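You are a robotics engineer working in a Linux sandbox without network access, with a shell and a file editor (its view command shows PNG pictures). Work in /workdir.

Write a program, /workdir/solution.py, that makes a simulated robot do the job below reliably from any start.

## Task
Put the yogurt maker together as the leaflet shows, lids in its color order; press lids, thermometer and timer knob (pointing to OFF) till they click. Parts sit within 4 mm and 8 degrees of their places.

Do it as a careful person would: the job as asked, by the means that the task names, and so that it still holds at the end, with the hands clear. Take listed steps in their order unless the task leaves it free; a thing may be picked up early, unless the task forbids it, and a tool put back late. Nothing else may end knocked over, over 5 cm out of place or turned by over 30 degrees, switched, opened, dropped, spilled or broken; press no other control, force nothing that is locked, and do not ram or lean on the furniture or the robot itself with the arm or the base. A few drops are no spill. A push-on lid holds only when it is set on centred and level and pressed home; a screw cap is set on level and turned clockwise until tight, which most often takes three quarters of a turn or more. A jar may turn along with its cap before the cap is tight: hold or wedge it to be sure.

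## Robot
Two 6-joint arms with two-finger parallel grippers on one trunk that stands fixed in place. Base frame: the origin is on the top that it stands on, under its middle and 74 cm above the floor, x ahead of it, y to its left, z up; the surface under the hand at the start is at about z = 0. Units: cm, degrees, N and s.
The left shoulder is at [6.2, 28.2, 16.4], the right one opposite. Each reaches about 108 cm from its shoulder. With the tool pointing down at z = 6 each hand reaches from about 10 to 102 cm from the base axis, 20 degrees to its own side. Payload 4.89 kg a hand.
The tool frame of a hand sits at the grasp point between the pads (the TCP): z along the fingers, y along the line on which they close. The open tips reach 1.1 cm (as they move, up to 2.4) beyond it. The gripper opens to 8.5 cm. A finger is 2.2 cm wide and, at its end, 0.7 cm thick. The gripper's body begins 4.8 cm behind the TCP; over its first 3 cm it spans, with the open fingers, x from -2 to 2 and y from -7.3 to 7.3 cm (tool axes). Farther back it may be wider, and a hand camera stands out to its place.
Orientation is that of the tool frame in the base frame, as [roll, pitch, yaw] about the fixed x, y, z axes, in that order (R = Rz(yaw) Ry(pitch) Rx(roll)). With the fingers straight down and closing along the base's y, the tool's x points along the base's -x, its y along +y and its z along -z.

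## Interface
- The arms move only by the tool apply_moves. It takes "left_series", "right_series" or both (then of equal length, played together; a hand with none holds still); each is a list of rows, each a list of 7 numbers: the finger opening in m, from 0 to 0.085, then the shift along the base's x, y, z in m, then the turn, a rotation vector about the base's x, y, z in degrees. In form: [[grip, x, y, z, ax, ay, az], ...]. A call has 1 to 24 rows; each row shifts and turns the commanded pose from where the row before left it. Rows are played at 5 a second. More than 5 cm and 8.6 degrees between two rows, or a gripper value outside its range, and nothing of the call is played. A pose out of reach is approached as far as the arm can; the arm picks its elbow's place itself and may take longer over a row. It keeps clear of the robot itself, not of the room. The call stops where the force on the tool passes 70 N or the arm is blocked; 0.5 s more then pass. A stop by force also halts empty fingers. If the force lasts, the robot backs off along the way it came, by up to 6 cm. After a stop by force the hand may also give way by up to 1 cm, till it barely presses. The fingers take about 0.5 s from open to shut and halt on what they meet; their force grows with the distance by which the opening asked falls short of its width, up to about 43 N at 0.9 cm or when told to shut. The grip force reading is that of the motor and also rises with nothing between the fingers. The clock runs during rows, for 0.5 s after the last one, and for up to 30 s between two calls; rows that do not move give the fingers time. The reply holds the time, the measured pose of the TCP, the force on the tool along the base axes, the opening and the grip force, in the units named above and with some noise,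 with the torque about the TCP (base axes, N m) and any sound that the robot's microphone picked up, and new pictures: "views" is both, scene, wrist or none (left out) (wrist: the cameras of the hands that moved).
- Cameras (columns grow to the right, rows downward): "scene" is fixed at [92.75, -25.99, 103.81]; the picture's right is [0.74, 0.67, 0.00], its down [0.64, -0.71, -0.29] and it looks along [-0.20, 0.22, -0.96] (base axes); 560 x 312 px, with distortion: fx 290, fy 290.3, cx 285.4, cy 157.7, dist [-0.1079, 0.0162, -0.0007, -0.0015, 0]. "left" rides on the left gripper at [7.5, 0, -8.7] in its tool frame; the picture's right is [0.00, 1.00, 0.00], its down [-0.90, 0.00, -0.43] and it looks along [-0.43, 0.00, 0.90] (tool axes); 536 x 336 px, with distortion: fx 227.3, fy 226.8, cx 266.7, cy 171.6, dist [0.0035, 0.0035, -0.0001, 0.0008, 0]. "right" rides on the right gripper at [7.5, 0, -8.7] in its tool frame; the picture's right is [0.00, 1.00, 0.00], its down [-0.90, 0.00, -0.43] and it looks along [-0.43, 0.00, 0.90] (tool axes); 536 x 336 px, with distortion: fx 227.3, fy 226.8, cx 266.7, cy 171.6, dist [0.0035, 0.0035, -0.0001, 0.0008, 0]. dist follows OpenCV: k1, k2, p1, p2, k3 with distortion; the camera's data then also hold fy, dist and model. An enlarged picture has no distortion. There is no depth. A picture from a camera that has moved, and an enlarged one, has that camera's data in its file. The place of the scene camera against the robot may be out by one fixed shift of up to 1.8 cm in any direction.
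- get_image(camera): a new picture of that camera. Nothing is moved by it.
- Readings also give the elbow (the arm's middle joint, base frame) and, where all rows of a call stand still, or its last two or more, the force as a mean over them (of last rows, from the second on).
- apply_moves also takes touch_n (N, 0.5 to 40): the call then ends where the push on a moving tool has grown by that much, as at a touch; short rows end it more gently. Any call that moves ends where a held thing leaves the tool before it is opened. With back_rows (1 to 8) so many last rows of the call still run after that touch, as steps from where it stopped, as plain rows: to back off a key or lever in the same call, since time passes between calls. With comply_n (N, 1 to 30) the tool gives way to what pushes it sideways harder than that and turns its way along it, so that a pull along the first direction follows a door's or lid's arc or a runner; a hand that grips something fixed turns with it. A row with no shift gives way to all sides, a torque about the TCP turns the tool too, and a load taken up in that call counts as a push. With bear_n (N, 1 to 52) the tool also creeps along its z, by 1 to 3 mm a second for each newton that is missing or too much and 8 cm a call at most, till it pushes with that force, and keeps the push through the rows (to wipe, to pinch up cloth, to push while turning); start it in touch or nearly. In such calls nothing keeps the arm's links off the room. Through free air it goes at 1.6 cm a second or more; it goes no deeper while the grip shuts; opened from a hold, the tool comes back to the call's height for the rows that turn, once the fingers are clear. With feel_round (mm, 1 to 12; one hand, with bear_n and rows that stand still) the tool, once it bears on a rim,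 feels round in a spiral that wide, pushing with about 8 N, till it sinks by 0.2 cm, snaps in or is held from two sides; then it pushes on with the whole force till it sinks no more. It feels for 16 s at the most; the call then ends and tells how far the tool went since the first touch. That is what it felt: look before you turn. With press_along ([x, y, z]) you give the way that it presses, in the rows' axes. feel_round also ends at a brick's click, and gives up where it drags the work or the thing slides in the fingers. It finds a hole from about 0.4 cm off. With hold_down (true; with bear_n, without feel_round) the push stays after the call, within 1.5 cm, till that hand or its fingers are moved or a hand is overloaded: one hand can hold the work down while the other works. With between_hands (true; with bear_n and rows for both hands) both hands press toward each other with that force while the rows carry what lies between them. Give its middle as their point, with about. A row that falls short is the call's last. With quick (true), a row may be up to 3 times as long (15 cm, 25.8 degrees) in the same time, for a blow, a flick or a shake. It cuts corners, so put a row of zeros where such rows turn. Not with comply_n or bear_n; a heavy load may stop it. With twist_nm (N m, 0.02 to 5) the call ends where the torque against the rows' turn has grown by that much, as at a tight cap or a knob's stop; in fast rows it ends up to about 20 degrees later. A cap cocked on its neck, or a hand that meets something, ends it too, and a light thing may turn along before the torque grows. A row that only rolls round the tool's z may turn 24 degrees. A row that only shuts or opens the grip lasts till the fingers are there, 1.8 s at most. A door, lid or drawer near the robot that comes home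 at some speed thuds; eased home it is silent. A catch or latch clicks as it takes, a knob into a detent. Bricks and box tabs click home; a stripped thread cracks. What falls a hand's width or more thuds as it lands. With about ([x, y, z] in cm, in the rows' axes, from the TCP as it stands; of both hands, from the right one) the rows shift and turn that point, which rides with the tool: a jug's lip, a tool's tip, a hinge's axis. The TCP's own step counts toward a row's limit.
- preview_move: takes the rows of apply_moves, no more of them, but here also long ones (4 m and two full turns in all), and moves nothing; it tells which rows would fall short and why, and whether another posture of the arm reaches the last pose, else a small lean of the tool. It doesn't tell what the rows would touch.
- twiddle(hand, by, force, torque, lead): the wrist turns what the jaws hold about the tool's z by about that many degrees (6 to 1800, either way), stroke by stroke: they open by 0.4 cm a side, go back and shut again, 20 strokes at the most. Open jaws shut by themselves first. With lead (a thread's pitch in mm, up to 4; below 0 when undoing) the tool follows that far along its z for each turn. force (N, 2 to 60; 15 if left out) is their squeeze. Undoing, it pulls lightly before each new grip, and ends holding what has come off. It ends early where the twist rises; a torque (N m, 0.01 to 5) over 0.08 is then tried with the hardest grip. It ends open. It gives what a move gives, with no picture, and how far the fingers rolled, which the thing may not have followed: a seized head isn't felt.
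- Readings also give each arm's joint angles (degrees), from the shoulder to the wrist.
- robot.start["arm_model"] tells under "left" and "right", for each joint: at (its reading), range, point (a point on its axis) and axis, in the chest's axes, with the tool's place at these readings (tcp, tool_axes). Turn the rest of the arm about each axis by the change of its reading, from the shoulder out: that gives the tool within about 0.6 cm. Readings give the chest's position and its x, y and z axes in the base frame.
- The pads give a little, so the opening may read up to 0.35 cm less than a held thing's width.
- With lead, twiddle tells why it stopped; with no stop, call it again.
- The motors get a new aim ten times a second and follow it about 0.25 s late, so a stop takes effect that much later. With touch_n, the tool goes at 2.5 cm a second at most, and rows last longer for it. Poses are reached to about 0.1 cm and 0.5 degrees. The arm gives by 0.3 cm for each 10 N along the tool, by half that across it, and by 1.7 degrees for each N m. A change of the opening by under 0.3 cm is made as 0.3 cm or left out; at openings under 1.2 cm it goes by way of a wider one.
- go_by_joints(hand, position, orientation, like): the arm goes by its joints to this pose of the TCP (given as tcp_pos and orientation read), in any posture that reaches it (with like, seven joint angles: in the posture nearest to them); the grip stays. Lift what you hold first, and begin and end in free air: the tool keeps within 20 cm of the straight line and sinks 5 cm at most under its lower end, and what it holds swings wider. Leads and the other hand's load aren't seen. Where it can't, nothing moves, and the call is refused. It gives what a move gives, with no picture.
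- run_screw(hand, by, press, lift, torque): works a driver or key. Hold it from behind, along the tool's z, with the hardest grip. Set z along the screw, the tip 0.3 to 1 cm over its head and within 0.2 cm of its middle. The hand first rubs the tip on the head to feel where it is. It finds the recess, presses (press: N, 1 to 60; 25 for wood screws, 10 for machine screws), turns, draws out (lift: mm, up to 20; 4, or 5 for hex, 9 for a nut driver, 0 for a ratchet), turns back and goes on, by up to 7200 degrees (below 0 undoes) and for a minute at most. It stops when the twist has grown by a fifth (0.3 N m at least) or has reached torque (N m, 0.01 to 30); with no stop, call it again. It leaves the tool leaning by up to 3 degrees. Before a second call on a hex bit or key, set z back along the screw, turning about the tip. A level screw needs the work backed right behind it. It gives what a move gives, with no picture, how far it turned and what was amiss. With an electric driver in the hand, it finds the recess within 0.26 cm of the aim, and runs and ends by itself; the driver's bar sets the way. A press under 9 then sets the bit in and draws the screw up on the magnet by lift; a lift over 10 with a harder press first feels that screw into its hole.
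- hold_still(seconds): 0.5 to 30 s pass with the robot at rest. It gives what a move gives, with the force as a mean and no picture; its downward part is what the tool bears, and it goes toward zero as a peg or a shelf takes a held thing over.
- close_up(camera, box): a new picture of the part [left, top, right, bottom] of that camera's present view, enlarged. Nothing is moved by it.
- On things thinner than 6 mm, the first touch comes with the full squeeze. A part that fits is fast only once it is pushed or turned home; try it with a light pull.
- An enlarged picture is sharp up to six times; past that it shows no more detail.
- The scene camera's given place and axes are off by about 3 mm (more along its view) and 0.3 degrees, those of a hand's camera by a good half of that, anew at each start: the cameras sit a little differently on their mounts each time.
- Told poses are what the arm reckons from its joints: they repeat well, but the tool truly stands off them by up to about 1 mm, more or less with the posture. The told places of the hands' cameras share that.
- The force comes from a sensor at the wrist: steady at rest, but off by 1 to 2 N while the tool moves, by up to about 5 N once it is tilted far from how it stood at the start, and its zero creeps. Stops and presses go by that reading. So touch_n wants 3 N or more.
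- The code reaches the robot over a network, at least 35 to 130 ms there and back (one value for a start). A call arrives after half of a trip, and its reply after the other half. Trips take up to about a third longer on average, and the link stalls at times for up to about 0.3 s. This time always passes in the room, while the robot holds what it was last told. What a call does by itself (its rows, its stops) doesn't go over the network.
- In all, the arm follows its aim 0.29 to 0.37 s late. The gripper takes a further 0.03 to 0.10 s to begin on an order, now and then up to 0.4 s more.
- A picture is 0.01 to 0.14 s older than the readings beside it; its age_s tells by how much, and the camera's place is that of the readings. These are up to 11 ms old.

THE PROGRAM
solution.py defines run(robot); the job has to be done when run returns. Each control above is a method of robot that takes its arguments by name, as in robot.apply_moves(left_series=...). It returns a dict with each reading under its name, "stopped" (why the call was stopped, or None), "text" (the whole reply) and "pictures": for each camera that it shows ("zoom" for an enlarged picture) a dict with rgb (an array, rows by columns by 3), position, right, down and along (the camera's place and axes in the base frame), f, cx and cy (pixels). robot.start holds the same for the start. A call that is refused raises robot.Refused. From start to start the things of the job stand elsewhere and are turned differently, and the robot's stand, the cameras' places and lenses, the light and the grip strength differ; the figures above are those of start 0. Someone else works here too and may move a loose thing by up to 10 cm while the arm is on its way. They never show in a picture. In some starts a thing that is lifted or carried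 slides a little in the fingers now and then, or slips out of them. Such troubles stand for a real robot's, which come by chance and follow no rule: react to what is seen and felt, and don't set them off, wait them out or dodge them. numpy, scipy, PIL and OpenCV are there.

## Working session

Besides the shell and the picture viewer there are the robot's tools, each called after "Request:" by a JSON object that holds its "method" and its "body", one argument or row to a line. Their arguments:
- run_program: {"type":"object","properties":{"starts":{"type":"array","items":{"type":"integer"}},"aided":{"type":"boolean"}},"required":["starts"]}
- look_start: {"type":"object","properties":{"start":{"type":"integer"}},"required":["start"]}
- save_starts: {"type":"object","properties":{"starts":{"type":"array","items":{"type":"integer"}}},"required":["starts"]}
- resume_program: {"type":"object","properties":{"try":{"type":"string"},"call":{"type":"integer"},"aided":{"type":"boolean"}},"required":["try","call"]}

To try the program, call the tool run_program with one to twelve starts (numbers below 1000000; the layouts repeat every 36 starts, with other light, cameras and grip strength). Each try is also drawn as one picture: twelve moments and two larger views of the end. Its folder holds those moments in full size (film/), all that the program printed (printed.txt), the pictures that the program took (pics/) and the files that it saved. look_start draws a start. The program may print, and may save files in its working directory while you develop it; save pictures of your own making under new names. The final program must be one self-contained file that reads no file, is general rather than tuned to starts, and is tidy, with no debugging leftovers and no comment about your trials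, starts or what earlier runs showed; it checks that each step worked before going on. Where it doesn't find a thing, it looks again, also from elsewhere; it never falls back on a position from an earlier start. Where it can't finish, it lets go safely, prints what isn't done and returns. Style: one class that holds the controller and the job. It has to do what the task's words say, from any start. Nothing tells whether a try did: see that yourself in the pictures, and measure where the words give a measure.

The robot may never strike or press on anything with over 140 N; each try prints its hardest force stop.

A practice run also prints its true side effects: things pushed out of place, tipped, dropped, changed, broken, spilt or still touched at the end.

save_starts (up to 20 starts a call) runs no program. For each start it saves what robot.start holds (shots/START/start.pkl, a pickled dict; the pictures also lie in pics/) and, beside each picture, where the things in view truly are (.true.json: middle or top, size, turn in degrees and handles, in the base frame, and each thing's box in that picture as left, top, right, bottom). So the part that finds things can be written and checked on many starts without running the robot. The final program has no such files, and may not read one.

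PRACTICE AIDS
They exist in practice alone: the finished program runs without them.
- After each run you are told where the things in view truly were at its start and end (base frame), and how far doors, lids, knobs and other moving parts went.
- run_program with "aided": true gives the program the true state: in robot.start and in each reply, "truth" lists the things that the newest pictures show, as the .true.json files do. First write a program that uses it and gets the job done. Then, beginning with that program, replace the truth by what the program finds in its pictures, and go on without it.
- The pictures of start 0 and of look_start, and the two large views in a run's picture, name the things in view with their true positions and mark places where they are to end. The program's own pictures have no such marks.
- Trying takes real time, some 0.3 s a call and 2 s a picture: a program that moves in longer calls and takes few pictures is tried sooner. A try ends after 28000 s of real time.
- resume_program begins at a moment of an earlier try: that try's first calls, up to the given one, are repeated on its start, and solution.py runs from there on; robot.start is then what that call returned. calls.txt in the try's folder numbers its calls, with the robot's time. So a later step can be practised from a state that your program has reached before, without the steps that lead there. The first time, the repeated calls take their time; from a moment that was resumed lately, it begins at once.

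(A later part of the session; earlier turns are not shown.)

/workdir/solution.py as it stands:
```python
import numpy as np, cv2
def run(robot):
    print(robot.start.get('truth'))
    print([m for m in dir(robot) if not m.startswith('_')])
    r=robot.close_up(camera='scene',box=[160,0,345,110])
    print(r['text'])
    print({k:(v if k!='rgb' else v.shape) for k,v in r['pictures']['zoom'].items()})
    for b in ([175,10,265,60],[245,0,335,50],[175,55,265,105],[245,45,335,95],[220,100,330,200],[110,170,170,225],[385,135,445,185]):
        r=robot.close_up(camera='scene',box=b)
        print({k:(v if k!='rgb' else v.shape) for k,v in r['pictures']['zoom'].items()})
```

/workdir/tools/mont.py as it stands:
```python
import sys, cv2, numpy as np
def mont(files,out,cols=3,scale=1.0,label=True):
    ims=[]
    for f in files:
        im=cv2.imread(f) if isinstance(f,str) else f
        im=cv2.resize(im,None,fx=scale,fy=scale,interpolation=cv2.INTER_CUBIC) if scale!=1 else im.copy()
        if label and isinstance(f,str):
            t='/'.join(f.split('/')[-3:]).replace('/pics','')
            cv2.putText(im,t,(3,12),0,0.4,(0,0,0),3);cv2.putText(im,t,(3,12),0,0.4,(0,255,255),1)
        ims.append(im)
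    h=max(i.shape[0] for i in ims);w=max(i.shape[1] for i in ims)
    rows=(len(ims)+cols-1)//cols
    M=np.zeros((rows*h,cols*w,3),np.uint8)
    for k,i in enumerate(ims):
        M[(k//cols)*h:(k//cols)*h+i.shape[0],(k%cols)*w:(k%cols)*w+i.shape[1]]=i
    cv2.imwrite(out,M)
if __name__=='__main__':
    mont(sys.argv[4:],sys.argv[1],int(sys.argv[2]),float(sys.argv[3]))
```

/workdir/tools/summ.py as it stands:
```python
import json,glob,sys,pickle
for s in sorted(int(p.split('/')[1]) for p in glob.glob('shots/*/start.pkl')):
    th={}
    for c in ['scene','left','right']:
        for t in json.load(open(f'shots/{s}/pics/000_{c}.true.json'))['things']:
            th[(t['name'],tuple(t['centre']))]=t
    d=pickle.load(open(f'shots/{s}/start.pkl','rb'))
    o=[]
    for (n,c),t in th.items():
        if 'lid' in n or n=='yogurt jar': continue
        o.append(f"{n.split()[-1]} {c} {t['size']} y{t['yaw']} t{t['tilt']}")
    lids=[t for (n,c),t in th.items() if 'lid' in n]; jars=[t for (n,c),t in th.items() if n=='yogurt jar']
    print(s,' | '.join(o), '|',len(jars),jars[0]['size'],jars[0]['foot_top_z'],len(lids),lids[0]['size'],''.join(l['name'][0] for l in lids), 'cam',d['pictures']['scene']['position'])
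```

Request:
{"method": "run_program", "body": {
  "starts": [1],
  "aided": true
}}

```text
start 1: the program ran to its end; ended at 1 s after 8 calls; force stops 0; side effects: none; picture: runs/004_start1/film.png
truly, at the start (base frame, cm): yogurt maker base middle [51.8, -10.5, 2.9], turned 89.0 degrees; jar rack middle [43.2, -37.6, 2.8], turned 89.0 degrees; yogurt jar middle [63.4, -45.7, 3.9], turned 89.0 degrees; yogurt jar middle [55.5, -45.6, 3.9], turned 89.0 degrees; yogurt jar middle [63.6, -37.8, 3.9], turned 89.0 degrees; yogurt jar middle [55.7, -37.7, 3.9], turned 89.0 degrees; yogurt jar middle [63.7, -29.9, 3.9], turned 89.0 degrees; yogurt jar middle [55.8, -29.8, 3.9], turned 89.0 degrees; clear cover middle [44.9, 18.6, 4.4], turned 90.0 degrees; red jar lid middle [57.8, 17.6, 1.1], turned 90.0 degrees; red jar lid middle [65.6, 25.6, 1.1], turned 90.0 degrees; yellow jar lid middle [66.3, 10.8, 1.1], turned -6.0 degrees; yellow jar lid middle [57.8, 25.6, 1.1], turned 90.0 degrees; blue jar lid middle [65.6, 17.6, 1.1], turned 90.0 degrees; blue jar lid middle [57.8, 9.6, 1.1], turned 90.0 degrees; dial thermometer middle [58.2, 31.8, 2.2], turned -139.0 degrees
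truly, at the end (base frame, cm): yogurt maker base middle [51.8, -10.5, 2.9], turned 89.0 degrees; jar rack middle [43.2, -37.6, 2.8], turned 89.0 degrees; yogurt jar middle [63.4, -45.7, 3.9], turned 89.0 degrees; yogurt jar middle [55.5, -45.6, 3.9], turned 89.0 degrees; yogurt jar middle [63.6, -37.8, 3.9], turned 89.0 degrees; yogurt jar middle [55.7, -37.7, 3.9], turned 89.0 degrees; yogurt jar middle [63.7, -29.9, 3.9], turned 89.0 degrees; yogurt jar middle [55.8, -29.8, 3.9], turned 89.0 degrees; clear cover middle [44.9, 18.6, 4.4], turned 90.0 degrees; red jar lid middle [57.8, 17.6, 1.1], turned 90.0 degrees; red jar lid middle [65.6, 25.6, 1.1], turned 90.0 degrees; yellow jar lid middle [66.3, 10.8, 1.1], turned -6.0 degrees; yellow jar lid middle [57.8, 25.6, 1.1], turned 90.0 degrees; blue jar lid middle [65.6, 17.6, 1.1], turned 90.0 degrees; blue jar lid middle [57.8, 9.6, 1.1], turned 90.0 degrees; dial thermometer middle [58.2, 31.8, 2.2], turned -139.0 degrees
.8]}, {'name': 'blue jar lid', 'centre': [65.6, 17.6, 1.1], 'size': [5.3, 5.3, 1.2], 'yaw': 90.0, 'tilt': 0, 'foot_top_z': [0.5, 1.8]}, {'name': 'blue jar lid', 'centre': [57.8, 9.6, 1.1], 'size': [5.3, 5.3, 1.2], 'yaw': 90.0, 'tilt': 0, 'foot_top_z': [0.5, 1.8]}, {'name': 'dial thermometer', 'centre': [58.2, 31.8, 2.2], 'size': [3.4, 3.4, 5.0], 'yaw': -139.0, 'tilt': 90, 'foot_top_z': [0.5, 3.9]}]
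['Refused', 'start']
2.73 times; it has an f, cx and cy of its own
{'position': array([ 88.7 , -12.6 , 104.35]), 'right': array([0.1281, 0.9918, 0.    ]), 'down': array([ 0.938 , -0.1212, -0.3248]), 'along': array([-0.3221,  0.0416, -0.9458]), 'f': 1069.2, 'cx': 372.5, 'cy': 441.9, 'age_s': 0.05, 'rgb': (312, 560, 3)}
{'position': array([ 88.7 , -12.6 , 104.35]), 'right': array([0.1281, 0.9918, 0.    ]), 'down': array([ 0.938 , -0.1212, -0.3248]), 'along': array([-0.3221,  0.0416, -0.9458]), 'f': 2316.8, 'cx': 674.2, 'cy': 892.6, 'age_s': 0.03, 'rgb': (312, 560, 3)}
{'position': array([ 88.7 , -12.6 , 104.35]), 'right': array([0.1281, 0.9918, 0.    ]), 'down': array([ 0.938 , -0.1212, -0.3248]), 'along': array([-0.3221,  0.0416, -0.9458]), 'f': 2340.2, 'cx': 250.9, 'cy': 959.5, 'age_s': 0.043, 'rgb': (312, 560, 3)}
{'position': array([ 88.7 , -12.6 , 104.35]), 'right': array([0.1281, 0.9918, 0.    ]), 'down': array([ 0.938 , -0.1212, -0.3248]), 'along': array([-0.3221,  0.0416, -0.9458]), 'f': 2376.3, 'cx': 681.4, 'cy': 631.6, 'age_s': 0.047, 'rgb': (312, 560, 3)}
{'position': array([ 88.7 , -12.6 , 104.35]), 'right': array([0.1281, 0.9918, 0.    ]), 'down': array([ 0.938 , -0.1212, -0.3248]), 'along': array([-0.3221,  0.0416, -0.9458]), 'f': 2396.8, 'cx': 251.1, 'cy': 696.2, 'age_s': 0.026, 'rgb': (312, 560, 3)}
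{'position': array([ 88.7 , -12.6 , 104.35]), 'right': array([0.1281, 0.9918, 0.    ]), 'down': array([ 0.938 , -0.1212, -0.3248]), 'along': array([-0.3221,  0.0416, -0.9458]), 'f': 1217.3, 'cx': 312.3, 'cy': 179.9, 'age_s': 0.04, 'rgb': (312, 560, 3)}
{'position': array([ 88.7 , -12.6 , 104.35]), 'right': array([0.1281, 0.9918, 0.    ]), 'down': array([ 0.938 , -0.1212, -0.3248]), 'along': array([-0.3221,  0.0416, -0.9458]), 'f': 2158.2, 'cx': 1095.1, 'cy': -68.5, 'age_s': 0.029, 'rgb': (312, 560, 3)}
{'position': array([ 88.7 , -12.6 , 104.35]), 'right': array([0.1281, 0.9918, 0.    ]), 'down': array([ 0.938 , -0.1212, -0.3248]), 'along': array([-0.3221,  0.0416, -0.9458]), 'f': 2396.8, 'cx': -526.1, 'cy': 141.0, 'age_s': 0.033, 'rgb': (312, 560, 3)}
```

```bash
cd /workdir; ls -R runs/004_start1 | head -50; cat runs/004_start1/calls.txt; python3 tools/mont.py v/a.png 2 1.5 runs/004_start1/pics/*zoom*.png; python3 tools/summ.py | tail -21 | sed -E 's/\[24.0, 21.3, 5.7\]|\[21.2, 14.2, 4.6\]|\[22.8, 15.8, 7.7\]|\[3.4, 3.4, 5.0\]|\[4.8, 4.8, 6.8\]|\[5.3, 5.3, 1.2\]//g'
```

```text
runs/004_start1:
calls.txt
film
film.png
pics
printed.txt
solution.py

runs/004_start1/film:
00_0s.png
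01_0s.png
02_0s.png
03_0s.png
04_0s.png
05_0s.png
06_1s.png
07_1s.png
08_1s.png
09_1s.png
10_1s.png
11_1s.png

runs/004_start1/pics:
000_left.json
000_left.png
000_right.json
000_right.png
000_scene.json
000_scene.png
001_zoom.json
001_zoom.png
002_zoom.json
002_zoom.png
003_zoom.json
003_zoom.png
004_zoom.json
004_zoom.png
005_zoom.json
005_zoom.png
006_zoom.json
006_zoom.png
007_zoom.json
007_zoom.png
008_zoom.json
008_zoom.png
1 0.1 s close_up
2 0.1 s close_up
3 0.2 s close_up
4 0.3 s close_up
5 0.4 s close_up
6 0.5 s close_up
7 0.6 s close_up
8 0.6 s close_up
19 base (54.0, 4.0, 2.9)  y90.0 t0 | rack (43.7, -23.9, 2.8)  y91.0 t0 | cover (44.3, 32.0, 4.4)  y90.0 t0 | thermometer (67.9, 45.0, 2.2)  y-74.0 t90 | 6  [0.5, 7.3] 6  rryybb cam [ 87.61  22.15 102.79]
20 base (66.2, -1.9, 2.9)  y88.0 t0 | rack (54.6, -29.1, 2.8)  y89.0 t0 | cover (54.3, 27.0, 4.4)  y90.0 t0 | thermometer (72.3, 40.8, 3.4)  y90.0 t0 | 6  [0.5, 7.3] 6  rryybb cam [106.28  10.87 137.77]
21 base (56.0, -6.6, 2.9)  y89.0 t0 | rack (43.9, -32.8, 2.8)  y90.0 t0 | cover (44.6, 22.2, 4.4)  y93.0 t0 | thermometer (55.9, 36.6, 2.2)  y161.0 t90 | 6  [0.5, 7.3] 6  rryybb cam [75.09 72.09 64.07]
22 base (52.5, -11.8, 2.9)  y89.0 t0 | rack (38.3, -39.5, 2.8)  y91.0 t0 | cover (39.3, 17.0, 4.4)  y90.0 t0 | thermometer (57.3, 30.8, 3.4)  y90.0 t0 | 6  [0.5, 7.3] 6  rryybb cam [ 79.    -5.97 105.59]
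23 base (60.9, -0.5, 2.9)  y89.0 t0 | rack (49.3, -28.9, 2.8)  y86.0 t0 | cover (49.3, 27.0, 4.4)  y90.0 t0 | thermometer (67.3, 40.8, 3.4)  y90.0 t0 | 6  [0.5, 7.3] 6  rryybb cam [ 89.68   6.47 105.32]
24 base (48.8, -2.3, 2.9)  y-179.0 t0 | rack (39.3, -28.5, 2.8)  y90.0 t0 | cover (39.3, 27.0, 4.4)  y90.0 t0 | thermometer (57.3, 40.8, 3.4)  y90.0 t0 | 6  [0.5, 7.3] 6  rryybb cam [ 84.91 -33.34 135.72]
25 base (53.5, 3.6, 2.9)  y88.0 t0 | rack (43.8, -28.5, 2.8)  y86.0 t0 | cover (44.3, 32.0, 4.4)  y90.0 t0 | thermometer (62.3, 45.8, 3.4)  y90.0 t0 | 6  [0.5, 7.3] 6  rryybb cam [126.86 -72.31  96.3 ]
26 base (55.3, -5.3, 2.9)  y93.0 t0 | rack (43.2, -35.5, 2.8)  y91.0 t0 | cover (44.3, 22.0, 4.4)  y90.0 t0 | thermometer (68.1, 34.5, 2.2)  y-90.0 t90 | 6  [0.5, 7.3] 6  rryybb cam [ 75.54  -1.21 108.82]
27 base (65.3, -1.6, 2.9)  y87.0 t0 | rack (53.7, -31.0, 2.8)  y91.0 t0 | cover (54.3, 27.0, 4.4)  y90.0 t0 | thermometer (72.3, 40.8, 3.4)  y90.0 t0 | 6  [0.5, 7.3] 6  rryybb cam [110.78 -88.11 100.74]
28 base (57.0, 4.2, 2.9)  y2.0 t0 | rack (44.3, -23.5, 2.8)  y90.0 t0 | cover (44.3, 32.0, 4.4)  y90.0 t0 | thermometer (62.3, 45.8, 3.4)  y90.0 t0 | 6  [0.5, 7.3] 6  rryybb cam [ 76.37  -2.51 107.08]
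29 base (65.5, -2.2, 2.9)  y1.0 t0 | rack (55.0, -30.0, 2.8)  y90.0 t0 | cover (54.3, 27.0, 4.4)  y90.0 t0 | thermometer (72.3, 40.8, 3.4)  y90.0 t0 | 6  [0.5, 7.3] 6  rryybb cam [ 94.76 -25.54 102.76]
30 base (52.8, 5.0, 2.9)  y89.0 t0 | rack (44.1, -22.6, 2.8)  y89.0 t0 | cover (44.0, 33.4, 4.4)  y93.0 t0 | thermometer (58.1, 47.0, 2.2)  y-96.0 t90 | 6  [0.5, 7.3] 6  rryybb cam [109.47 -63.71 110.57]
31 base (65.8, 4.2, 2.9)  y89.0 t0 | rack (54.4, -26.4, 2.8)  y92.0 t0 | cover (54.3, 32.0, 4.4)  y90.0 t0 | thermometer (72.3, 45.8, 3.4)  y90.0 t0 | 6  [0.5, 7.3] 6  rryybb cam [101.1    5.23 103.86]
32 base (66.0, -0.6, 2.9)  y89.0 t0 | rack (54.1, -30.5, 2.8)  y80.0 t0 | cover (54.3, 27.0, 4.4)  y90.0 t0 | thermometer (72.3, 40.8, 3.4)  y90.0 t0 | 6  [0.5, 7.3] 6  rryybb cam [106.13  -7.9  139.17]
33 base (61.9, -2.3, 2.9)  y-7.0 t0 | rack (49.3, -28.5, 2.8)  y90.0 t0 | cover (49.3, 27.0, 4.4)  y90.0 t0 | thermometer (67.3, 40.8, 3.4)  y90.0 t0 | 6  [0.5, 7.3] 6  rryybb cam [ 84.74 -10.04 106.08]
34 base (55.7, 9.4, 2.9)  y85.0 t0 | rack (44.8, -19.8, 2.8)  y89.0 t0 | cover (44.3, 37.0, 4.4)  y90.0 t0 | thermometer (62.3, 50.8, 3.4)  y90.0 t0 | 6  [0.5, 7.3] 6  rryybb cam [ 93.38   3.7  102.32]
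35 base (62.1, -1.1, 2.9)  y-6.0 t0 | rack (54.9, -28.5, 2.8)  y83.0 t0 | cover (54.6, 26.8, 4.4)  y92.0 t0 | thermometer (75.9, 46.3, 3.0)  y165.0 t144 | 6  [0.5, 7.3] 6  rryybb cam [ 90.8  -24.7  106.81]
36 base (62.0, -0.7, 2.9)  y91.0 t0 | rack (53.8, -31.2, 2.8)  y94.0 t0 | cover (54.1, 28.4, 4.4)  y87.0 t0 | thermometer (77.7, 39.6, 2.2)  y-92.0 t90 | 6  [0.5, 7.3] 6  rryybb cam [ 87.88  25.12 104.11]
37 base (51.8, -10.5, 2.9)  y89.0 t0 | rack (43.2, -37.6, 2.8)  y89.0 t0 | cover (44.9, 18.6, 4.4)  y90.0 t0 | thermometer (58.2, 31.8, 2.2)  y-139.0 t90 | 6  [0.5, 7.3] 6  rryybb cam [ 95.82  -9.79 138.93]
53 base (52.0, 8.9, 2.9)  y-4.0 t0 | rack (39.5, -20.3, 2.8)  y97.0 t0 | cover (39.3, 37.0, 4.4)  y90.0 t0 | thermometer (57.3, 50.8, 3.4)  y90.0 t0 | 6  [0.5, 7.3] 6  rryybb cam [117.68  86.01  96.16]
54 base (64.8, -1.4, 2.9)  y90.0 t0 | rack (54.3, -30.8, 2.8)  y94.0 t0 | cover (54.3, 27.0, 4.4)  y90.0 t0 | thermometer (72.3, 40.8, 3.4)  y90.0 t0 | 6  [0.5, 7.3] 6  rryybb cam [ 89.9   -8.65 111.48]
```

View /workdir/v/a.png

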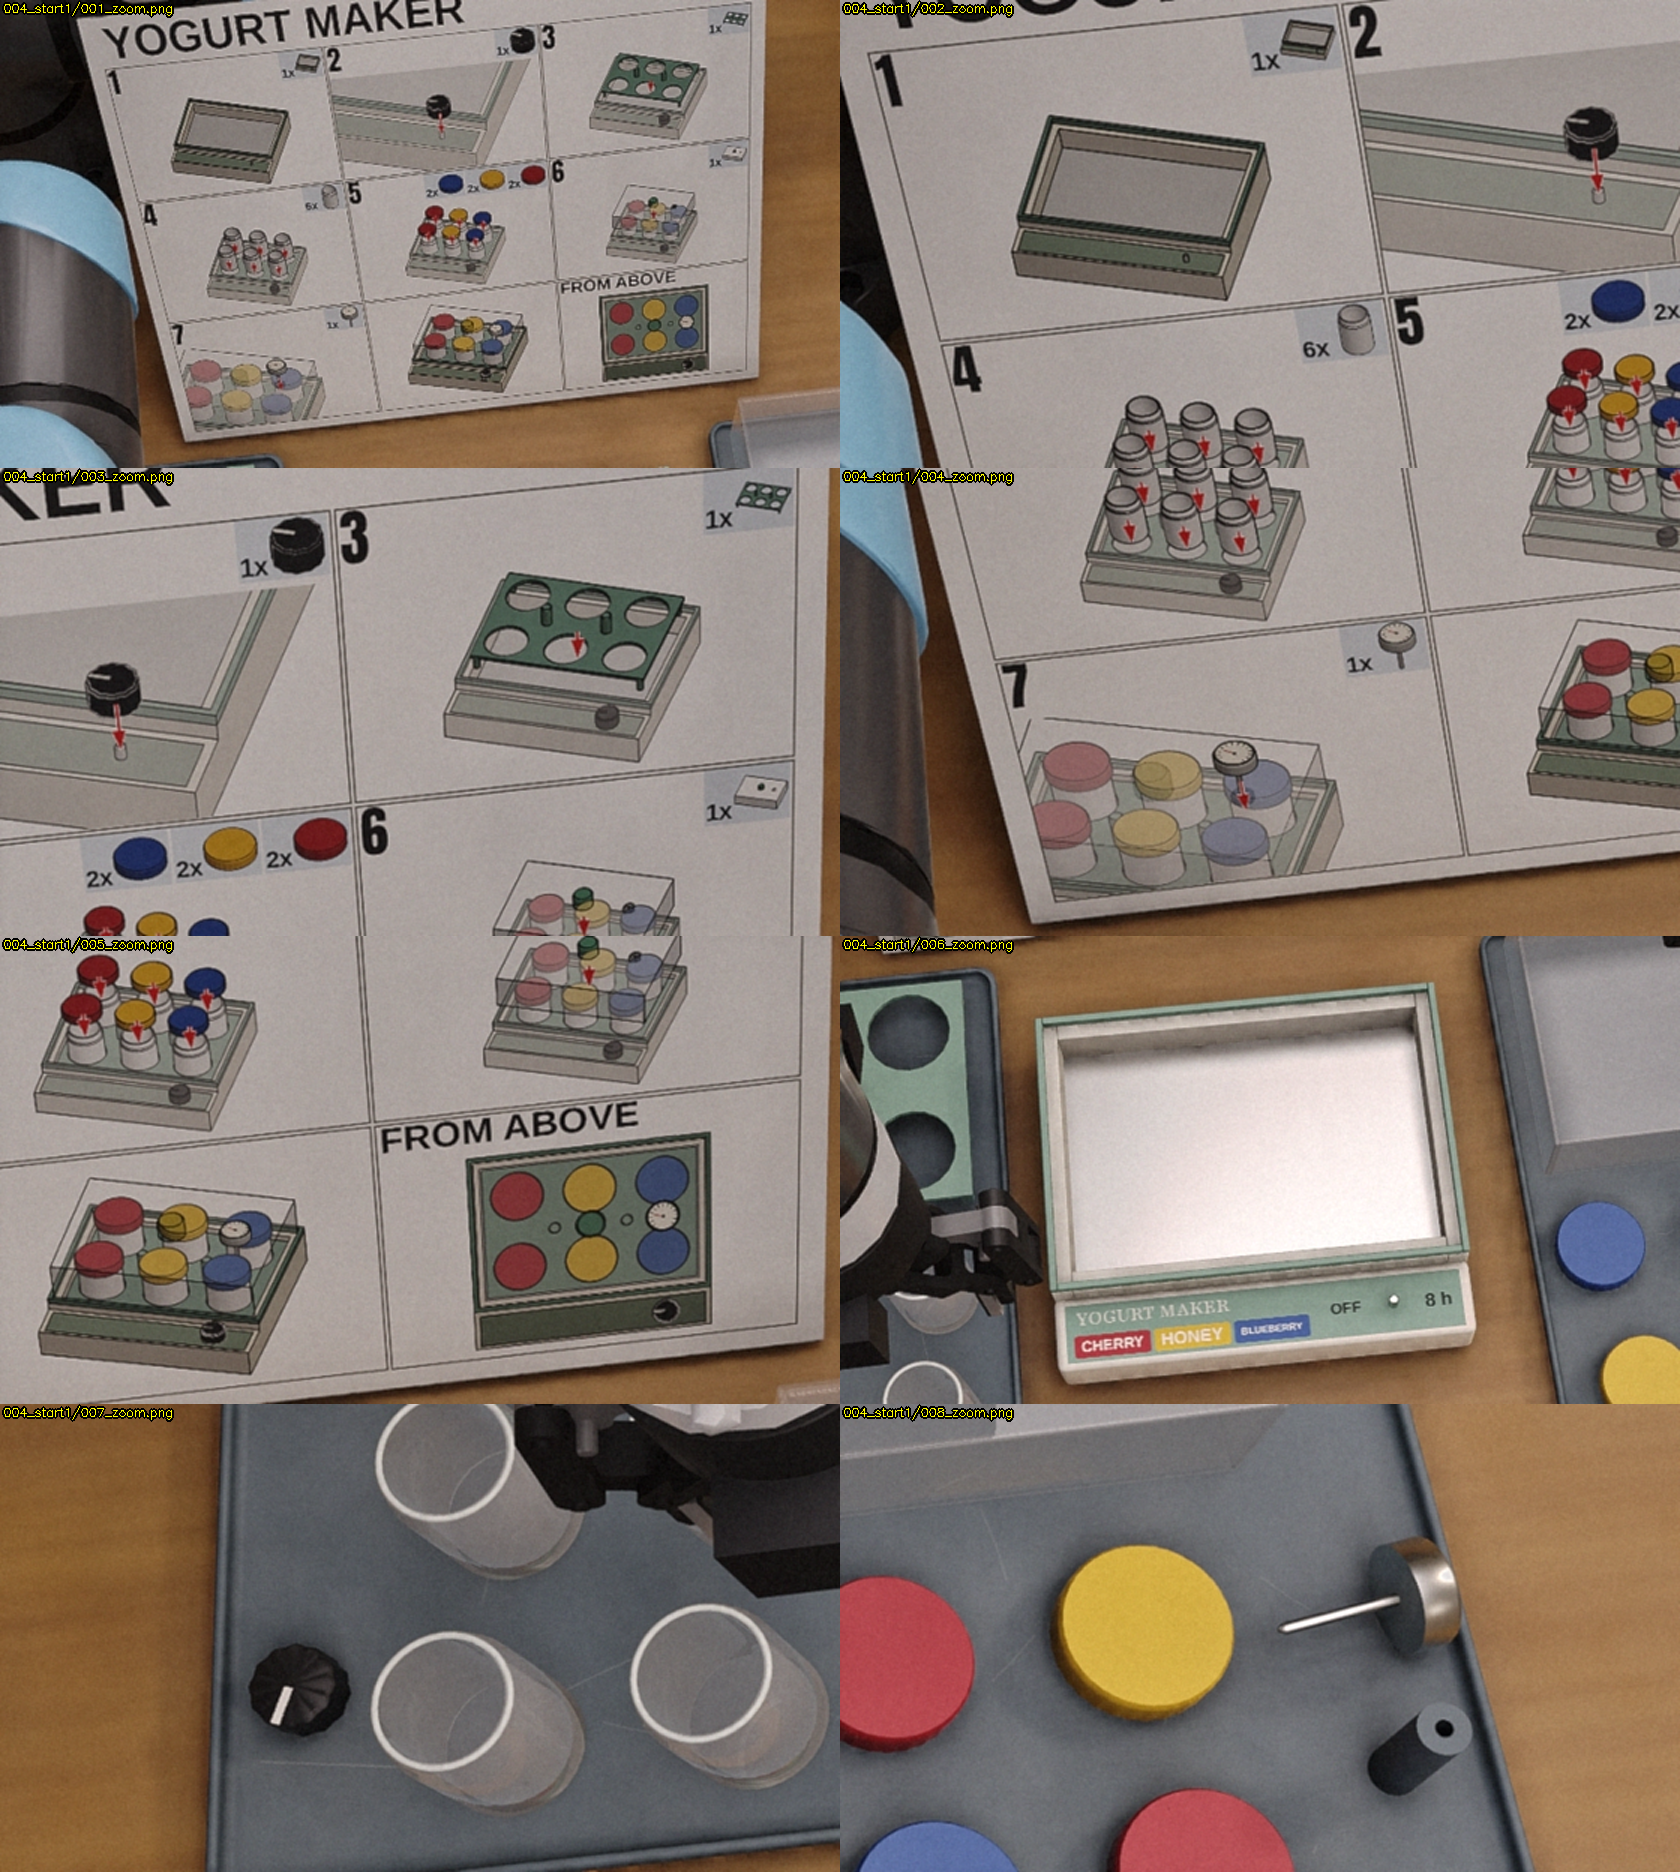

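```bash
cd /workdir; python3 tools/mont.py v/a.png 3 1 $(for i in 15 17 24 28 29 33 35 21 13 25 53 6; do echo shots/$i/pics/000_scene.png; done)
```

```text
(no output)
```

View /workdir/v/a.png

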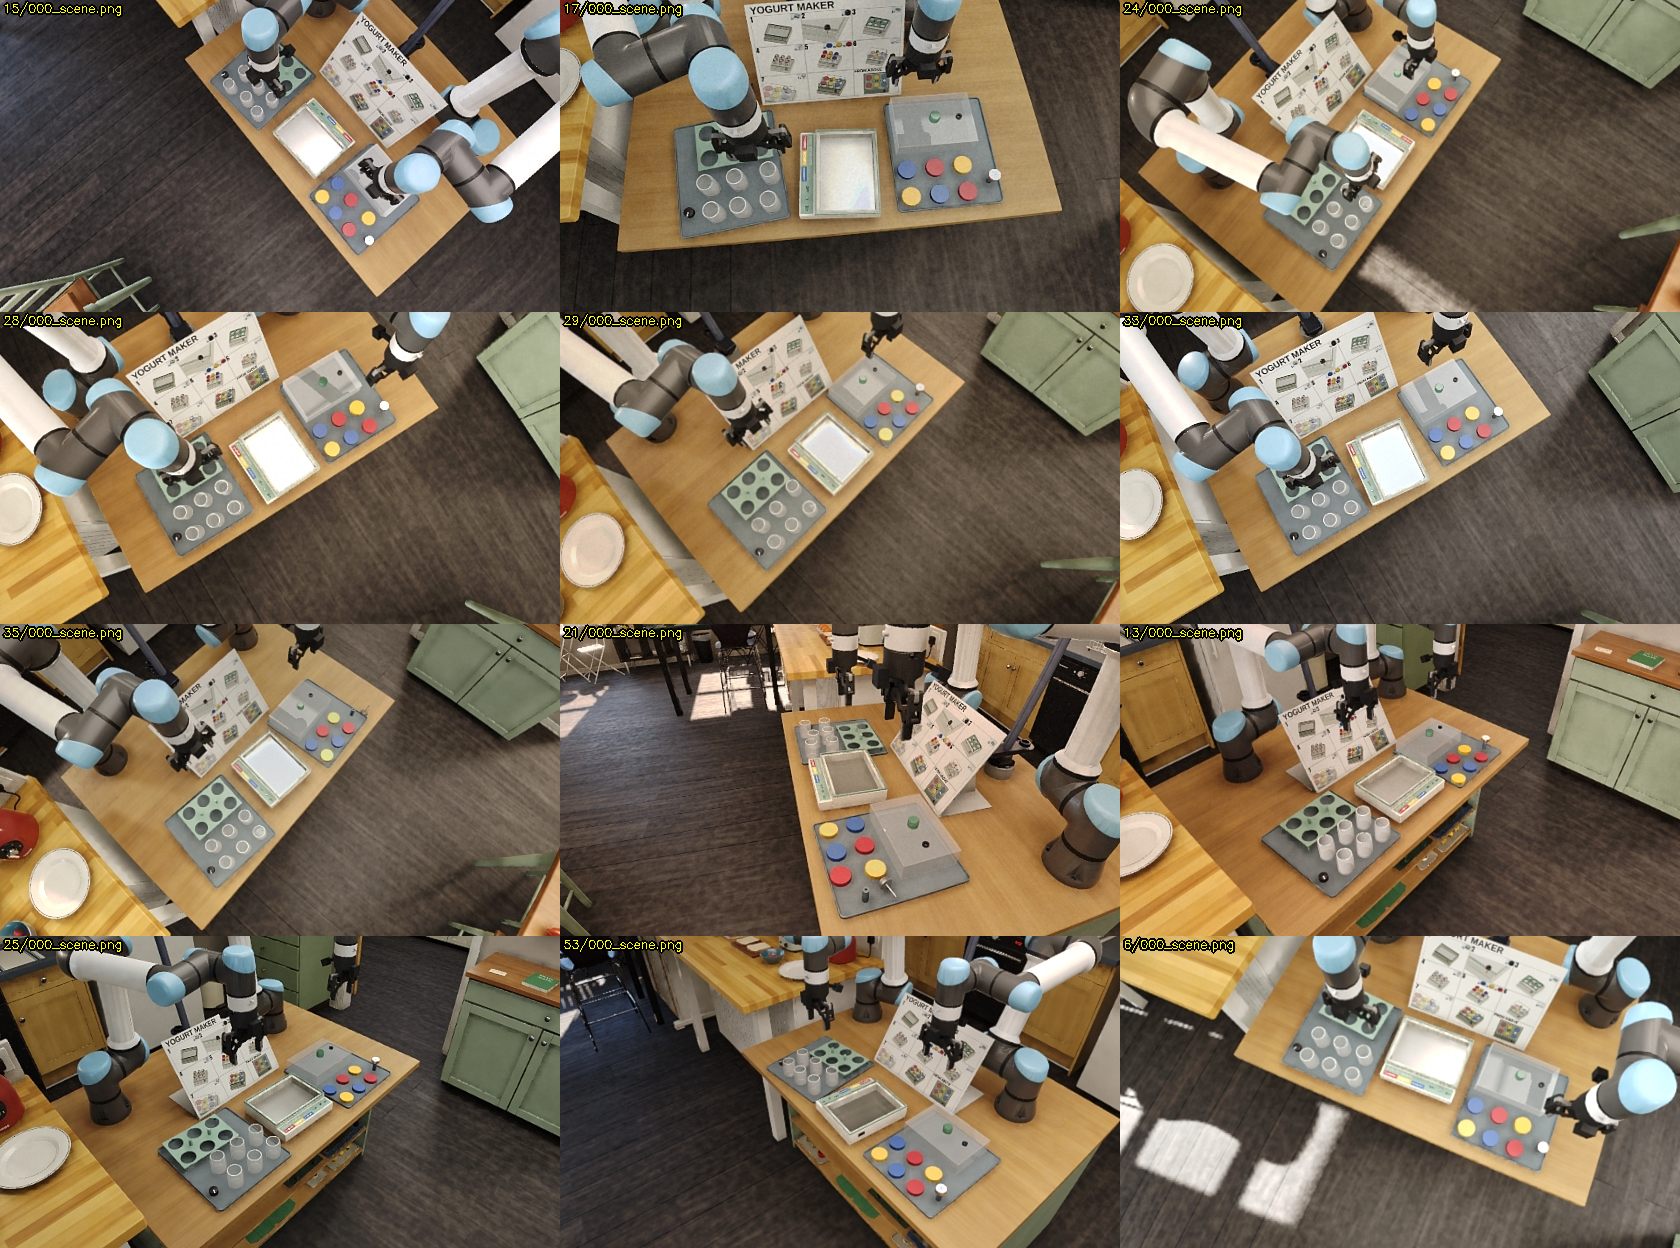

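```bash
cd /workdir; mkdir -p dev; cat > dev/base.py <<'E'
import numpy as np, cv2, time
from scipy.spatial.transform import Rotation as Rot
R0=np.diag([-1.,1,-1])
def Rz(a): return Rot.from_euler('z',a,degrees=True).as_matrix()
def Ry(a): return Rot.from_euler('y',a,degrees=True).as_matrix()
def Rx(a): return Rot.from_euler('x',a,degrees=True).as_matrix()
def down(yaw=0,lean=0): return Rz(yaw)@Ry(lean)@R0
class D:
    def __init__(s,robot):
        s.r=robot; s.last=robot.start; s.g={h:min(8.5,robot.start[h+'_finger_gap']) for h in('left','right')}
        s.truth={}
    def pose(s,h):
        return np.array(s.last[h+'_tcp_pos'],float),Rot.from_euler('xyz',s.last[h+'_orientation'],degrees=True).as_matrix()
    def rows(s,h,rows,**k):
        r=s.r.apply_moves(**{h+'_series':rows},**k); s.last=r
        if r['stopped']: print('STOP',r['stopped'])
        return r
    def move(s,h,p=None,R=None,g=None,step=4.5,hold=0,**k):
        p0,Rc=s.pose(h)
        if g is not None: s.g[h]=g
        dp=np.zeros(3) if p is None else np.array(p,float)-p0
        rv=np.zeros(3) if R is None else Rot.from_matrix(R@Rc.T).as_rotvec(degrees=True)
        n=int(max(1,np.ceil(np.linalg.norm(dp)/step),np.ceil(np.linalg.norm(rv)/8.4)))
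        rows=[[s.g[h]/100,*(dp/n/100).tolist(),*(rv/n).tolist()]]*n+[[s.g[h]/100,0,0,0,0,0,0]]*hold
        while rows:
            r=s.rows(h,rows[:24],**k); rows=rows[24:]
            if r['stopped']: break
        return r
    def cam_at(s,h,target,dist,yaw=0,lean=25.5):
        R=down(yaw,lean); al=R@np.array([-.4305,0,.9025])
        return s.move(h,np.array(target)-al*dist-R@np.array([7.5,0,-8.7]),R,hold=2)
    def pic(s,h): return s.r.get_image(camera=h)
    def zoom(s,h,z,cx=268,cy=168):
        w,hh=268/z,168/z
        return s.r.close_up(camera=h,box=[cx-w,cy-hh,cx+w,cy+hh])
    def show(s,h,tag=''):
        l=s.last; print(tag,l['time_s'],h,l[h+'_tcp_pos'],l[h+'_orientation'],'F',l[h+'_wrist_force'],'T',l[h+'_ft_torque'],'gap',l[h+'_finger_gap'],l[h+'_grip_force'],'J',l[h+'_joint angles'])
def things(r,name): return [t for t in r['truth'] if name in t['name']]
E
cat > dev/s1.py <<'E'
def run(robot):
    d=D(robot); S=robot.start
    b=np.array(things(S,'base')[0]['centre']); rk=np.array(things(S,'rack')[0]['centre']); cv=np.array(things(S,'cover')[0]['centre']); th=np.array(things(S,'thermo')[0]['centre'])
    print(b,rk,cv,th)
    d.move('left',[50,40,35])
    d.cam_at('right',[b[0],b[1],5.7],32); d.show('right'); print(d.last['text'])
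    r=d.pic('right'); print(r['text'], r.get('truth')); d.zoom('right',1.9)
    d.cam_at('right',[b[0]+6,b[1]+7,4],18,lean=0); d.show('right'); d.pic('right'); d.zoom('right',3)
    d.cam_at('right',[b[0]+8,b[1]+7,4],19,yaw=90,lean=-20); d.show('right'); d.pic('right'); d.zoom('right',3)
    d.move('right',[b[0],b[1],25],down(0))
    d.cam_at('right',[rk[0]+10,rk[1],3],40); d.show('right'); r=d.pic('right'); print([t for t in r['truth'] if 'knob' in t['name']])
    d.cam_at('right',[rk[0],rk[1],3],28); d.show('right'); d.zoom('right',2)
    d.cam_at('right',[rk[0],rk[1],3],30,yaw=90,lean=-30); d.show('right'); d.zoom('right',2)
    d.cam_at('right',[rk[0]+18,rk[1],4],28,yaw=0,lean=-30); d.show('right'); d.zoom('right',2)
    d.cam_at('right',[rk[0]+21,rk[1]-13,1],22,yaw=0,lean=0); d.show('right'); r=d.zoom('right',3); print([t for t in r['truth'] if 'knob' in t['name']])
    d.move('right',[50,-45,35],down(0))
    d.cam_at('left',[cv[0]+10,cv[1],3],40); d.show('left'); d.pic('left')
    d.cam_at('left',[cv[0],cv[1],6],28); d.zoom('left',1.8)
    d.cam_at('left',[cv[0],cv[1],6],30,yaw=-90,lean=-30); d.show('left'); d.zoom('left',2)
    d.cam_at('left',th,22,yaw=-90,lean=-30); d.show('left'); d.zoom('left',3)
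    d.cam_at('left',th,22,yaw=0,lean=10); d.show('left'); d.zoom('left',3)
    for g in (6,4,2,0):
        d.move('left',g=g,hold=4); d.show('left'); d.pic('left')
E
cat dev/base.py dev/s1.py > solution.py
```

```text
(no output)
```

Request:
{"method": "run_program", "body": {
  "starts": [10],
  "aided": true
}}

```text
start 10: the program ran to its end; ended at 49 s after 40 calls; force stops 0; side effects: none; picture: runs/005_start10/film.png
truly, at the start (base frame, cm): yogurt maker base middle [60.9, 3.2, 2.9], turned 87.0 degrees; jar rack middle [53.9, -23.4, 2.8], turned 90.0 degrees; yogurt jar middle [74.4, -31.2, 3.9], turned 90.0 degrees; yogurt jar middle [66.5, -31.2, 3.9], turned 90.0 degrees; yogurt jar middle [74.3, -23.3, 3.9], turned 90.0 degrees; yogurt jar middle [66.4, -23.3, 3.9], turned 90.0 degrees; yogurt jar middle [74.3, -15.4, 3.9], turned 90.0 degrees; yogurt jar middle [66.4, -15.4, 3.9], turned 90.0 degrees; clear cover middle [54.3, 32.0, 4.4], turned 90.0 degrees; red jar lid middle [67.2, 31.0, 1.1], turned 90.0 degrees; red jar lid middle [75.0, 39.0, 1.1], turned 90.0 degrees; yellow jar lid middle [75.0, 23.0, 1.1], turned 90.0 degrees; yellow jar lid middle [67.2, 39.0, 1.1], turned 90.0 degrees; blue jar lid middle [75.0, 31.0, 1.1], turned 90.0 degrees; blue jar lid middle [67.2, 23.0, 1.1], turned 90.0 degrees; dial thermometer middle [72.3, 45.8, 3.4], turned 90.0 degrees
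truly, at the end (base frame, cm): yogurt maker base middle [60.9, 3.2, 2.9], turned 87.0 degrees; jar rack middle [53.9, -23.4, 2.8], turned 90.0 degrees; yogurt jar middle [74.4, -31.2, 3.9], turned 90.0 degrees; yogurt jar middle [66.5, -31.2, 3.9], turned 90.0 degrees; yogurt jar middle [74.3, -23.3, 3.9], turned 90.0 degrees; yogurt jar middle [66.4, -23.3, 3.9], turned 90.0 degrees; yogurt jar middle [74.3, -15.4, 3.9], turned 90.0 degrees; yogurt jar middle [66.4, -15.4, 3.9], turned 90.0 degrees; clear cover middle [54.3, 32.0, 4.4], turned 90.0 degrees; red jar lid middle [67.2, 31.0, 1.1], turned 90.0 degrees; red jar lid middle [75.0, 39.0, 1.1], turned 90.0 degrees; yellow jar lid middle [75.0, 23.0, 1.1], turned 90.0 degrees; yellow jar lid middle [67.2, 39.0, 1.1], turned 90.0 degrees; blue jar lid middle [75.0, 31.0, 1.1], turned 90.0 degrees; blue jar lid middle [67.2, 23.0, 1.1], turned 90.0 degrees; dial thermometer middle [72.3, 45.8, 3.4], turned 90.0 degrees
 'foot_top_z': [0.5, 1.8]}, {'name': 'dial thermometer', 'centre': [72.3, 45.8, 3.4], 'size': [3.4, 3.4, 5.0], 'yaw': 90.0, 'tilt': 0, 'foot_top_z': [0.9, 5.9]}]
 5.6 right [66.67, 10.16, 11.57] [179.8, -0.4, 179.9] F [0.4, -0.3, 0.4] T [0.03, 0.03, 0.01] gap 8.52 0.1 J [30.9, 46.8, 0.0, 57.5, 104.0, 89.6, 31.0]
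 9.0 right [68.82, 6.6, 11.6] [-180.0, 20.0, -90.0] F [-0.6, 0.3, -0.2] T [-0.02, -0.1, -0.06] gap 8.52 0.1 J [22.4, 40.6, 0.0, 73.1, 121.5, 71.5, -66.3]
 14.5 right [66.88, -23.45, 31.84] [180.0, -25.7, -179.9] F [0.6, 0.3, 0.1] T [-0.01, 0.05, -0.01] gap 8.52 0.0 J [4.1, 36.0, 0.0, 43.5, 53.9, 88.3, 3.6]
[]
 16.4 right [56.92, -23.36, 19.96] [-179.8, -25.4, -180.0] F [1.0, 0.2, 0.0] T [0.01, 0.1, -0.01] gap 8.52 0.1 J [4.9, 21.6, 0.0, 82.9, 79.2, 88.0, 4.5]
 20.1 right [53.95, -37.31, 16.21] [179.9, 30.1, -90.1] F [-0.5, 0.8, -0.3] T [-0.08, -0.08, -0.09] gap 8.52 0.1 J [-24.9, 3.8, 0.0, 115.7, 105.8, 62.9, -118.1]
 23.5 right [59.67, -23.41, 16.08] [179.9, 30.0, -180.0] F [-0.9, -0.1, 0.7] T [0.0, -0.05, -0.02] gap 8.52 0.1 J [6.9, 7.9, 0.0, 124.4, 162.1, 93.4, 6.0]
 25.6 right [72.91, -36.44, 12.11] [-179.9, 0.1, -179.9] F [0.1, 0.2, 0.2] T [-0.04, 0.01, 0.0] gap 8.52 0.1 J [-6.7, 28.9, 0.0, 87.2, 116.2, 90.1, -6.8]
[]
 30.2 left [67.27, 32.0, 31.9] [179.7, -25.3, -180.0] F [-1.1, 1.3, -0.4] T [-0.16, -0.16, 0.08] gap 8.52 0.1 J [-2.7, 33.3, 0.0, 47.8, 55.7, 91.4, -2.4]
 35.7 left [54.36, 45.92, 19.24] [-179.7, 29.8, 90.4] F [-1.2, -0.3, -0.7] T [0.01, -0.18, 0.1] gap 8.52 0.1 J [-33.5, 4.9, 0.0, 108.4, 95.6, 65.6, -127.0]
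 37.8 left [72.27, 53.03, 12.05] [179.8, 29.9, 89.6] F [-1.5, -0.3, -0.3] T [0.02, -0.19, 0.11] gap 8.52 0.0 J [-30.2, 33.6, 0.0, 80.5, 97.9, 64.5, -124.3]
 41.4 left [72.25, 45.88, 14.69] [-180.0, -10.0, 180.0] F [-0.2, 0.7, 0.2] T [-0.1, -0.04, 0.02] gap 8.52 0.1 J [-14.1, 31.5, 0.0, 76.9, 98.8, 92.4, -13.9]
 43.3 left [72.24, 45.88, 14.68] [-180.0, -10.0, 180.0] F [-0.3, 0.8, 0.2] T [-0.12, -0.06, 0.02] gap 6.03 0.0 J [-14.1, 31.5, 0.0, 77.0, 98.8, 92.4, -13.9]
 45.2 left [72.24, 45.87, 14.68] [-180.0, -10.0, 180.0] F [-0.1, 0.8, 0.2] T [-0.13, -0.04, 0.02] gap 4.05 0.1 J [-14.1, 31.5, 0.0, 77.0, 98.8, 92.4, -13.9]
 47.2 left [72.24, 45.87, 14.68] [-180.0, -10.0, 180.0] F [-0.3, 0.8, 0.2] T [-0.11, -0.05, 0.02] gap 2.04 0.0 J [-14.1, 31.5, 0.0, 77.0, 98.8, 92.4, -13.9]
 49.1 left [72.24, 45.87, 14.67] [-180.0, -10.0, 180.0] F [-0.4, 0.7, 0.3] T [-0.1, -0.08, 0.02] gap 0.0 30.9 J [-14.1, 31.5, 0.0, 77.0, 98.8, 92.4, -13.9]
```

```bash
cd /workdir; grep -v "^2.*name" runs/005_start10/printed.txt | cut -c1-300 | head -40; ls runs/005_start10/pics/*.png | xargs -n1 basename | tr '\n' ' '; python3 tools/mont.py v/a.png 3 1.1 $(ls runs/005_start10/pics/*.png | sed -n '4,15p')
```

```text
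[60.9  3.2  2.9] [ 53.9 -23.4   2.8] [54.3 32.   4.4] [72.3 45.8  3.4]
 3.6 right [63.93, 3.21, 26.64] [-179.9, -25.3, -179.9] F [0.6, -0.2, -0.2] T [0.05, 0.06, -0.06] gap 8.52 0.0 J [24.1, 52.7, 0.0, 22.0, 51.3, 80.1, 21.9]
time_s: 3.6
left_tcp_pos: [49.97, 40.03, 34.99]
left_orientation: [180.0, 0.0, 180.0]
left_wrist_force: [-0.4, -0.3, 0.1]
left_mean force: [-0.45, -0.6, 0.17]
left_ft_torque: [0.05, -0.07, -0.01]
left_finger_gap: 8.52
left_grip_force: 0.0
left_joint angles: [-15.2, -9.9, 0.0, 98.6, 88.7, 90.0, -15.1]
left_elbow: [-0.91, 39.4, 58.28]
right_tcp_pos: [63.93, 3.21, 26.64]
right_orientation: [-179.9, -25.3, -179.9]
right_wrist_force: [0.6, -0.2, -0.2]
right_mean force: [0.13, 0.12, 0.73]
right_ft_torque: [0.05, 0.06, -0.06]
right_finger_gap: 8.52
right_grip_force: 0.0
right_joint angles: [24.1, 52.7, 0.0, 22.0, 51.3, 80.1, 21.9]
right_elbow: [36.62, -27.49, 42.19]
right joints allow a turn about the tool's z of: [150.0, -190.0]
chest position: [0.01, -0.01, 16.4]
chest axes: [[1.0, 0.0001, 0.0], [-0.0001, 1.0, 0.0], [0.0, 0.0, 1.0]]
taken [{'name': 'yogurt maker base', 'centre': [60.9, 3.2, 2.9], 'size': [24.0, 21.3, 5.7], 'yaw': 87.0, 'tilt': 0, 'foot_top_z': [0.0, 5.7]}, {'name': 'jar rack', 'centre': [53.9, -23.4, 2.8], 'size': [21.2, 14.2, 4.6], 'yaw': 90.0, 'tilt': 0, 'foot_top_z': [0.5, 5.1]}, {'name': 'yogurt jar', 'cent
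 5.6 right [66.67, 10.16, 11.57] [179.8, -0.4, 179.9] F [0.4, -0.3, 0.4] T [0.03, 0.03, 0.01] gap 8.52 0.1 J [30.9, 46.8, 0.0, 57.5, 104.0, 89.6, 31.0]
 9.0 right [68.82, 6.6, 11.6] [-180.0, 20.0, -90.0] F [-0.6, 0.3, -0.2] T [-0.02, -0.1, -0.06] gap 8.52 0.1 J [22.4, 40.6, 0.0, 73.1, 121.5, 71.5, -66.3]
 14.5 right [66.88, -23.45, 31.84] [180.0, -25.7, -179.9] F [0.6, 0.3, 0.1] T [-0.01, 0.05, -0.01] gap 8.52 0.0 J [4.1, 36.0, 0.0, 43.5, 53.9, 88.3, 3.6]
[]
 16.4 right [56.92, -23.36, 19.96] [-179.8, -25.4, -180.0] F [1.0, 0.2, 0.0] T [0.01, 0.1, -0.01] gap 8.52 0.1 J [4.9, 21.6, 0.0, 82.9, 79.2, 88.0, 4.5]
 20.1 right [53.95, -37.31, 16.21] [179.9, 30.1, -90.1] F [-0.5, 0.8, -0.3] T [-0.08, -0.08, -0.09] gap 8.52 0.1 J [-24.9, 3.8, 0.0, 115.7, 105.8, 62.9, -118.1]
 23.5 right [59.67, -23.41, 16.08] [179.9, 30.0, -180.0] F [-0.9, -0.1, 0.7] T [0.0, -0.05, -0.02] gap 8.52 0.1 J [6.9, 7.9, 0.0, 124.4, 162.1, 93.4, 6.0]
 25.6 right [72.91, -36.44, 12.11] [-179.9, 0.1, -179.9] F [0.1, 0.2, 0.2] T [-0.04, 0.01, 0.0] gap 8.52 0.1 J [-6.7, 28.9, 0.0, 87.2, 116.2, 90.1, -6.8]
[]
 30.2 left [67.27, 32.0, 31.9] [179.7, -25.3, -180.0] F [-1.1, 1.3, -0.4] T [-0.16, -0.16, 0.08] gap 8.52 0.1 J [-2.7, 33.3, 0.0, 47.8, 55.7, 91.4, -2.4]
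 35.7 left [54.36, 45.92, 19.24] [-179.7, 29.8, 90.4] F [-1.2, -0.3, -0.7] T [0.01, -0.18, 0.1] gap 8.52 0.1 J [-33.5, 4.9, 0.0, 108.4, 95.6, 65.6, -127.0]
 37.8 left [72.27, 53.03, 12.05] [179.8, 29.9, 89.6] F [-1.5, -0.3, -0.3] T [0.02, -0.19, 0.11] gap 8.52 0.0 J [-30.2, 33.6, 0.0, 80.5, 97.9, 64.5, -124.3]
 41.4 left [72.25, 45.88, 14.69] [-180.0, -10.0, 180.0] F [-0.2, 0.7, 0.2] T [-0.1, -0.04, 0.02] gap 8.52 0.1 J [-14.1, 31.5, 0.0, 76.9, 98.8, 92.4, -13.9]
 43.3 left [72.24, 45.88, 14.68] [-180.0, -10.0, 180.0] F [-0.3, 0.8, 0.2] T [-0.12, -0.06, 0.02] gap 6.03 0.0 J [-14.1, 31.5, 0.0, 77.0, 98.8, 92.4, -13.9]
 45.2 left [72.24, 45.87, 14.68] [-180.0, -10.0, 180.0] F [-0.1, 0.8, 0.2] T [-0.13, -0.04, 0.02] gap 4.05 0.1 J [-14.1, 31.5, 0.0, 77.0, 98.8, 92.4, -13.9]
000_left.png 000_right.png 000_scene.png 003_right.png 004_zoom.png 007_right.png 008_zoom.png 010_right.png 011_zoom.png 015_right.png 017_zoom.png 020_zoom.png 022_zoom.png 025_zoom.png 028_left.png 031_zoom.png 033_zoom.png 036_zoom.png 038_zoom.png 041_left.png 043_left.png 045_left.png 048_left.png 
```

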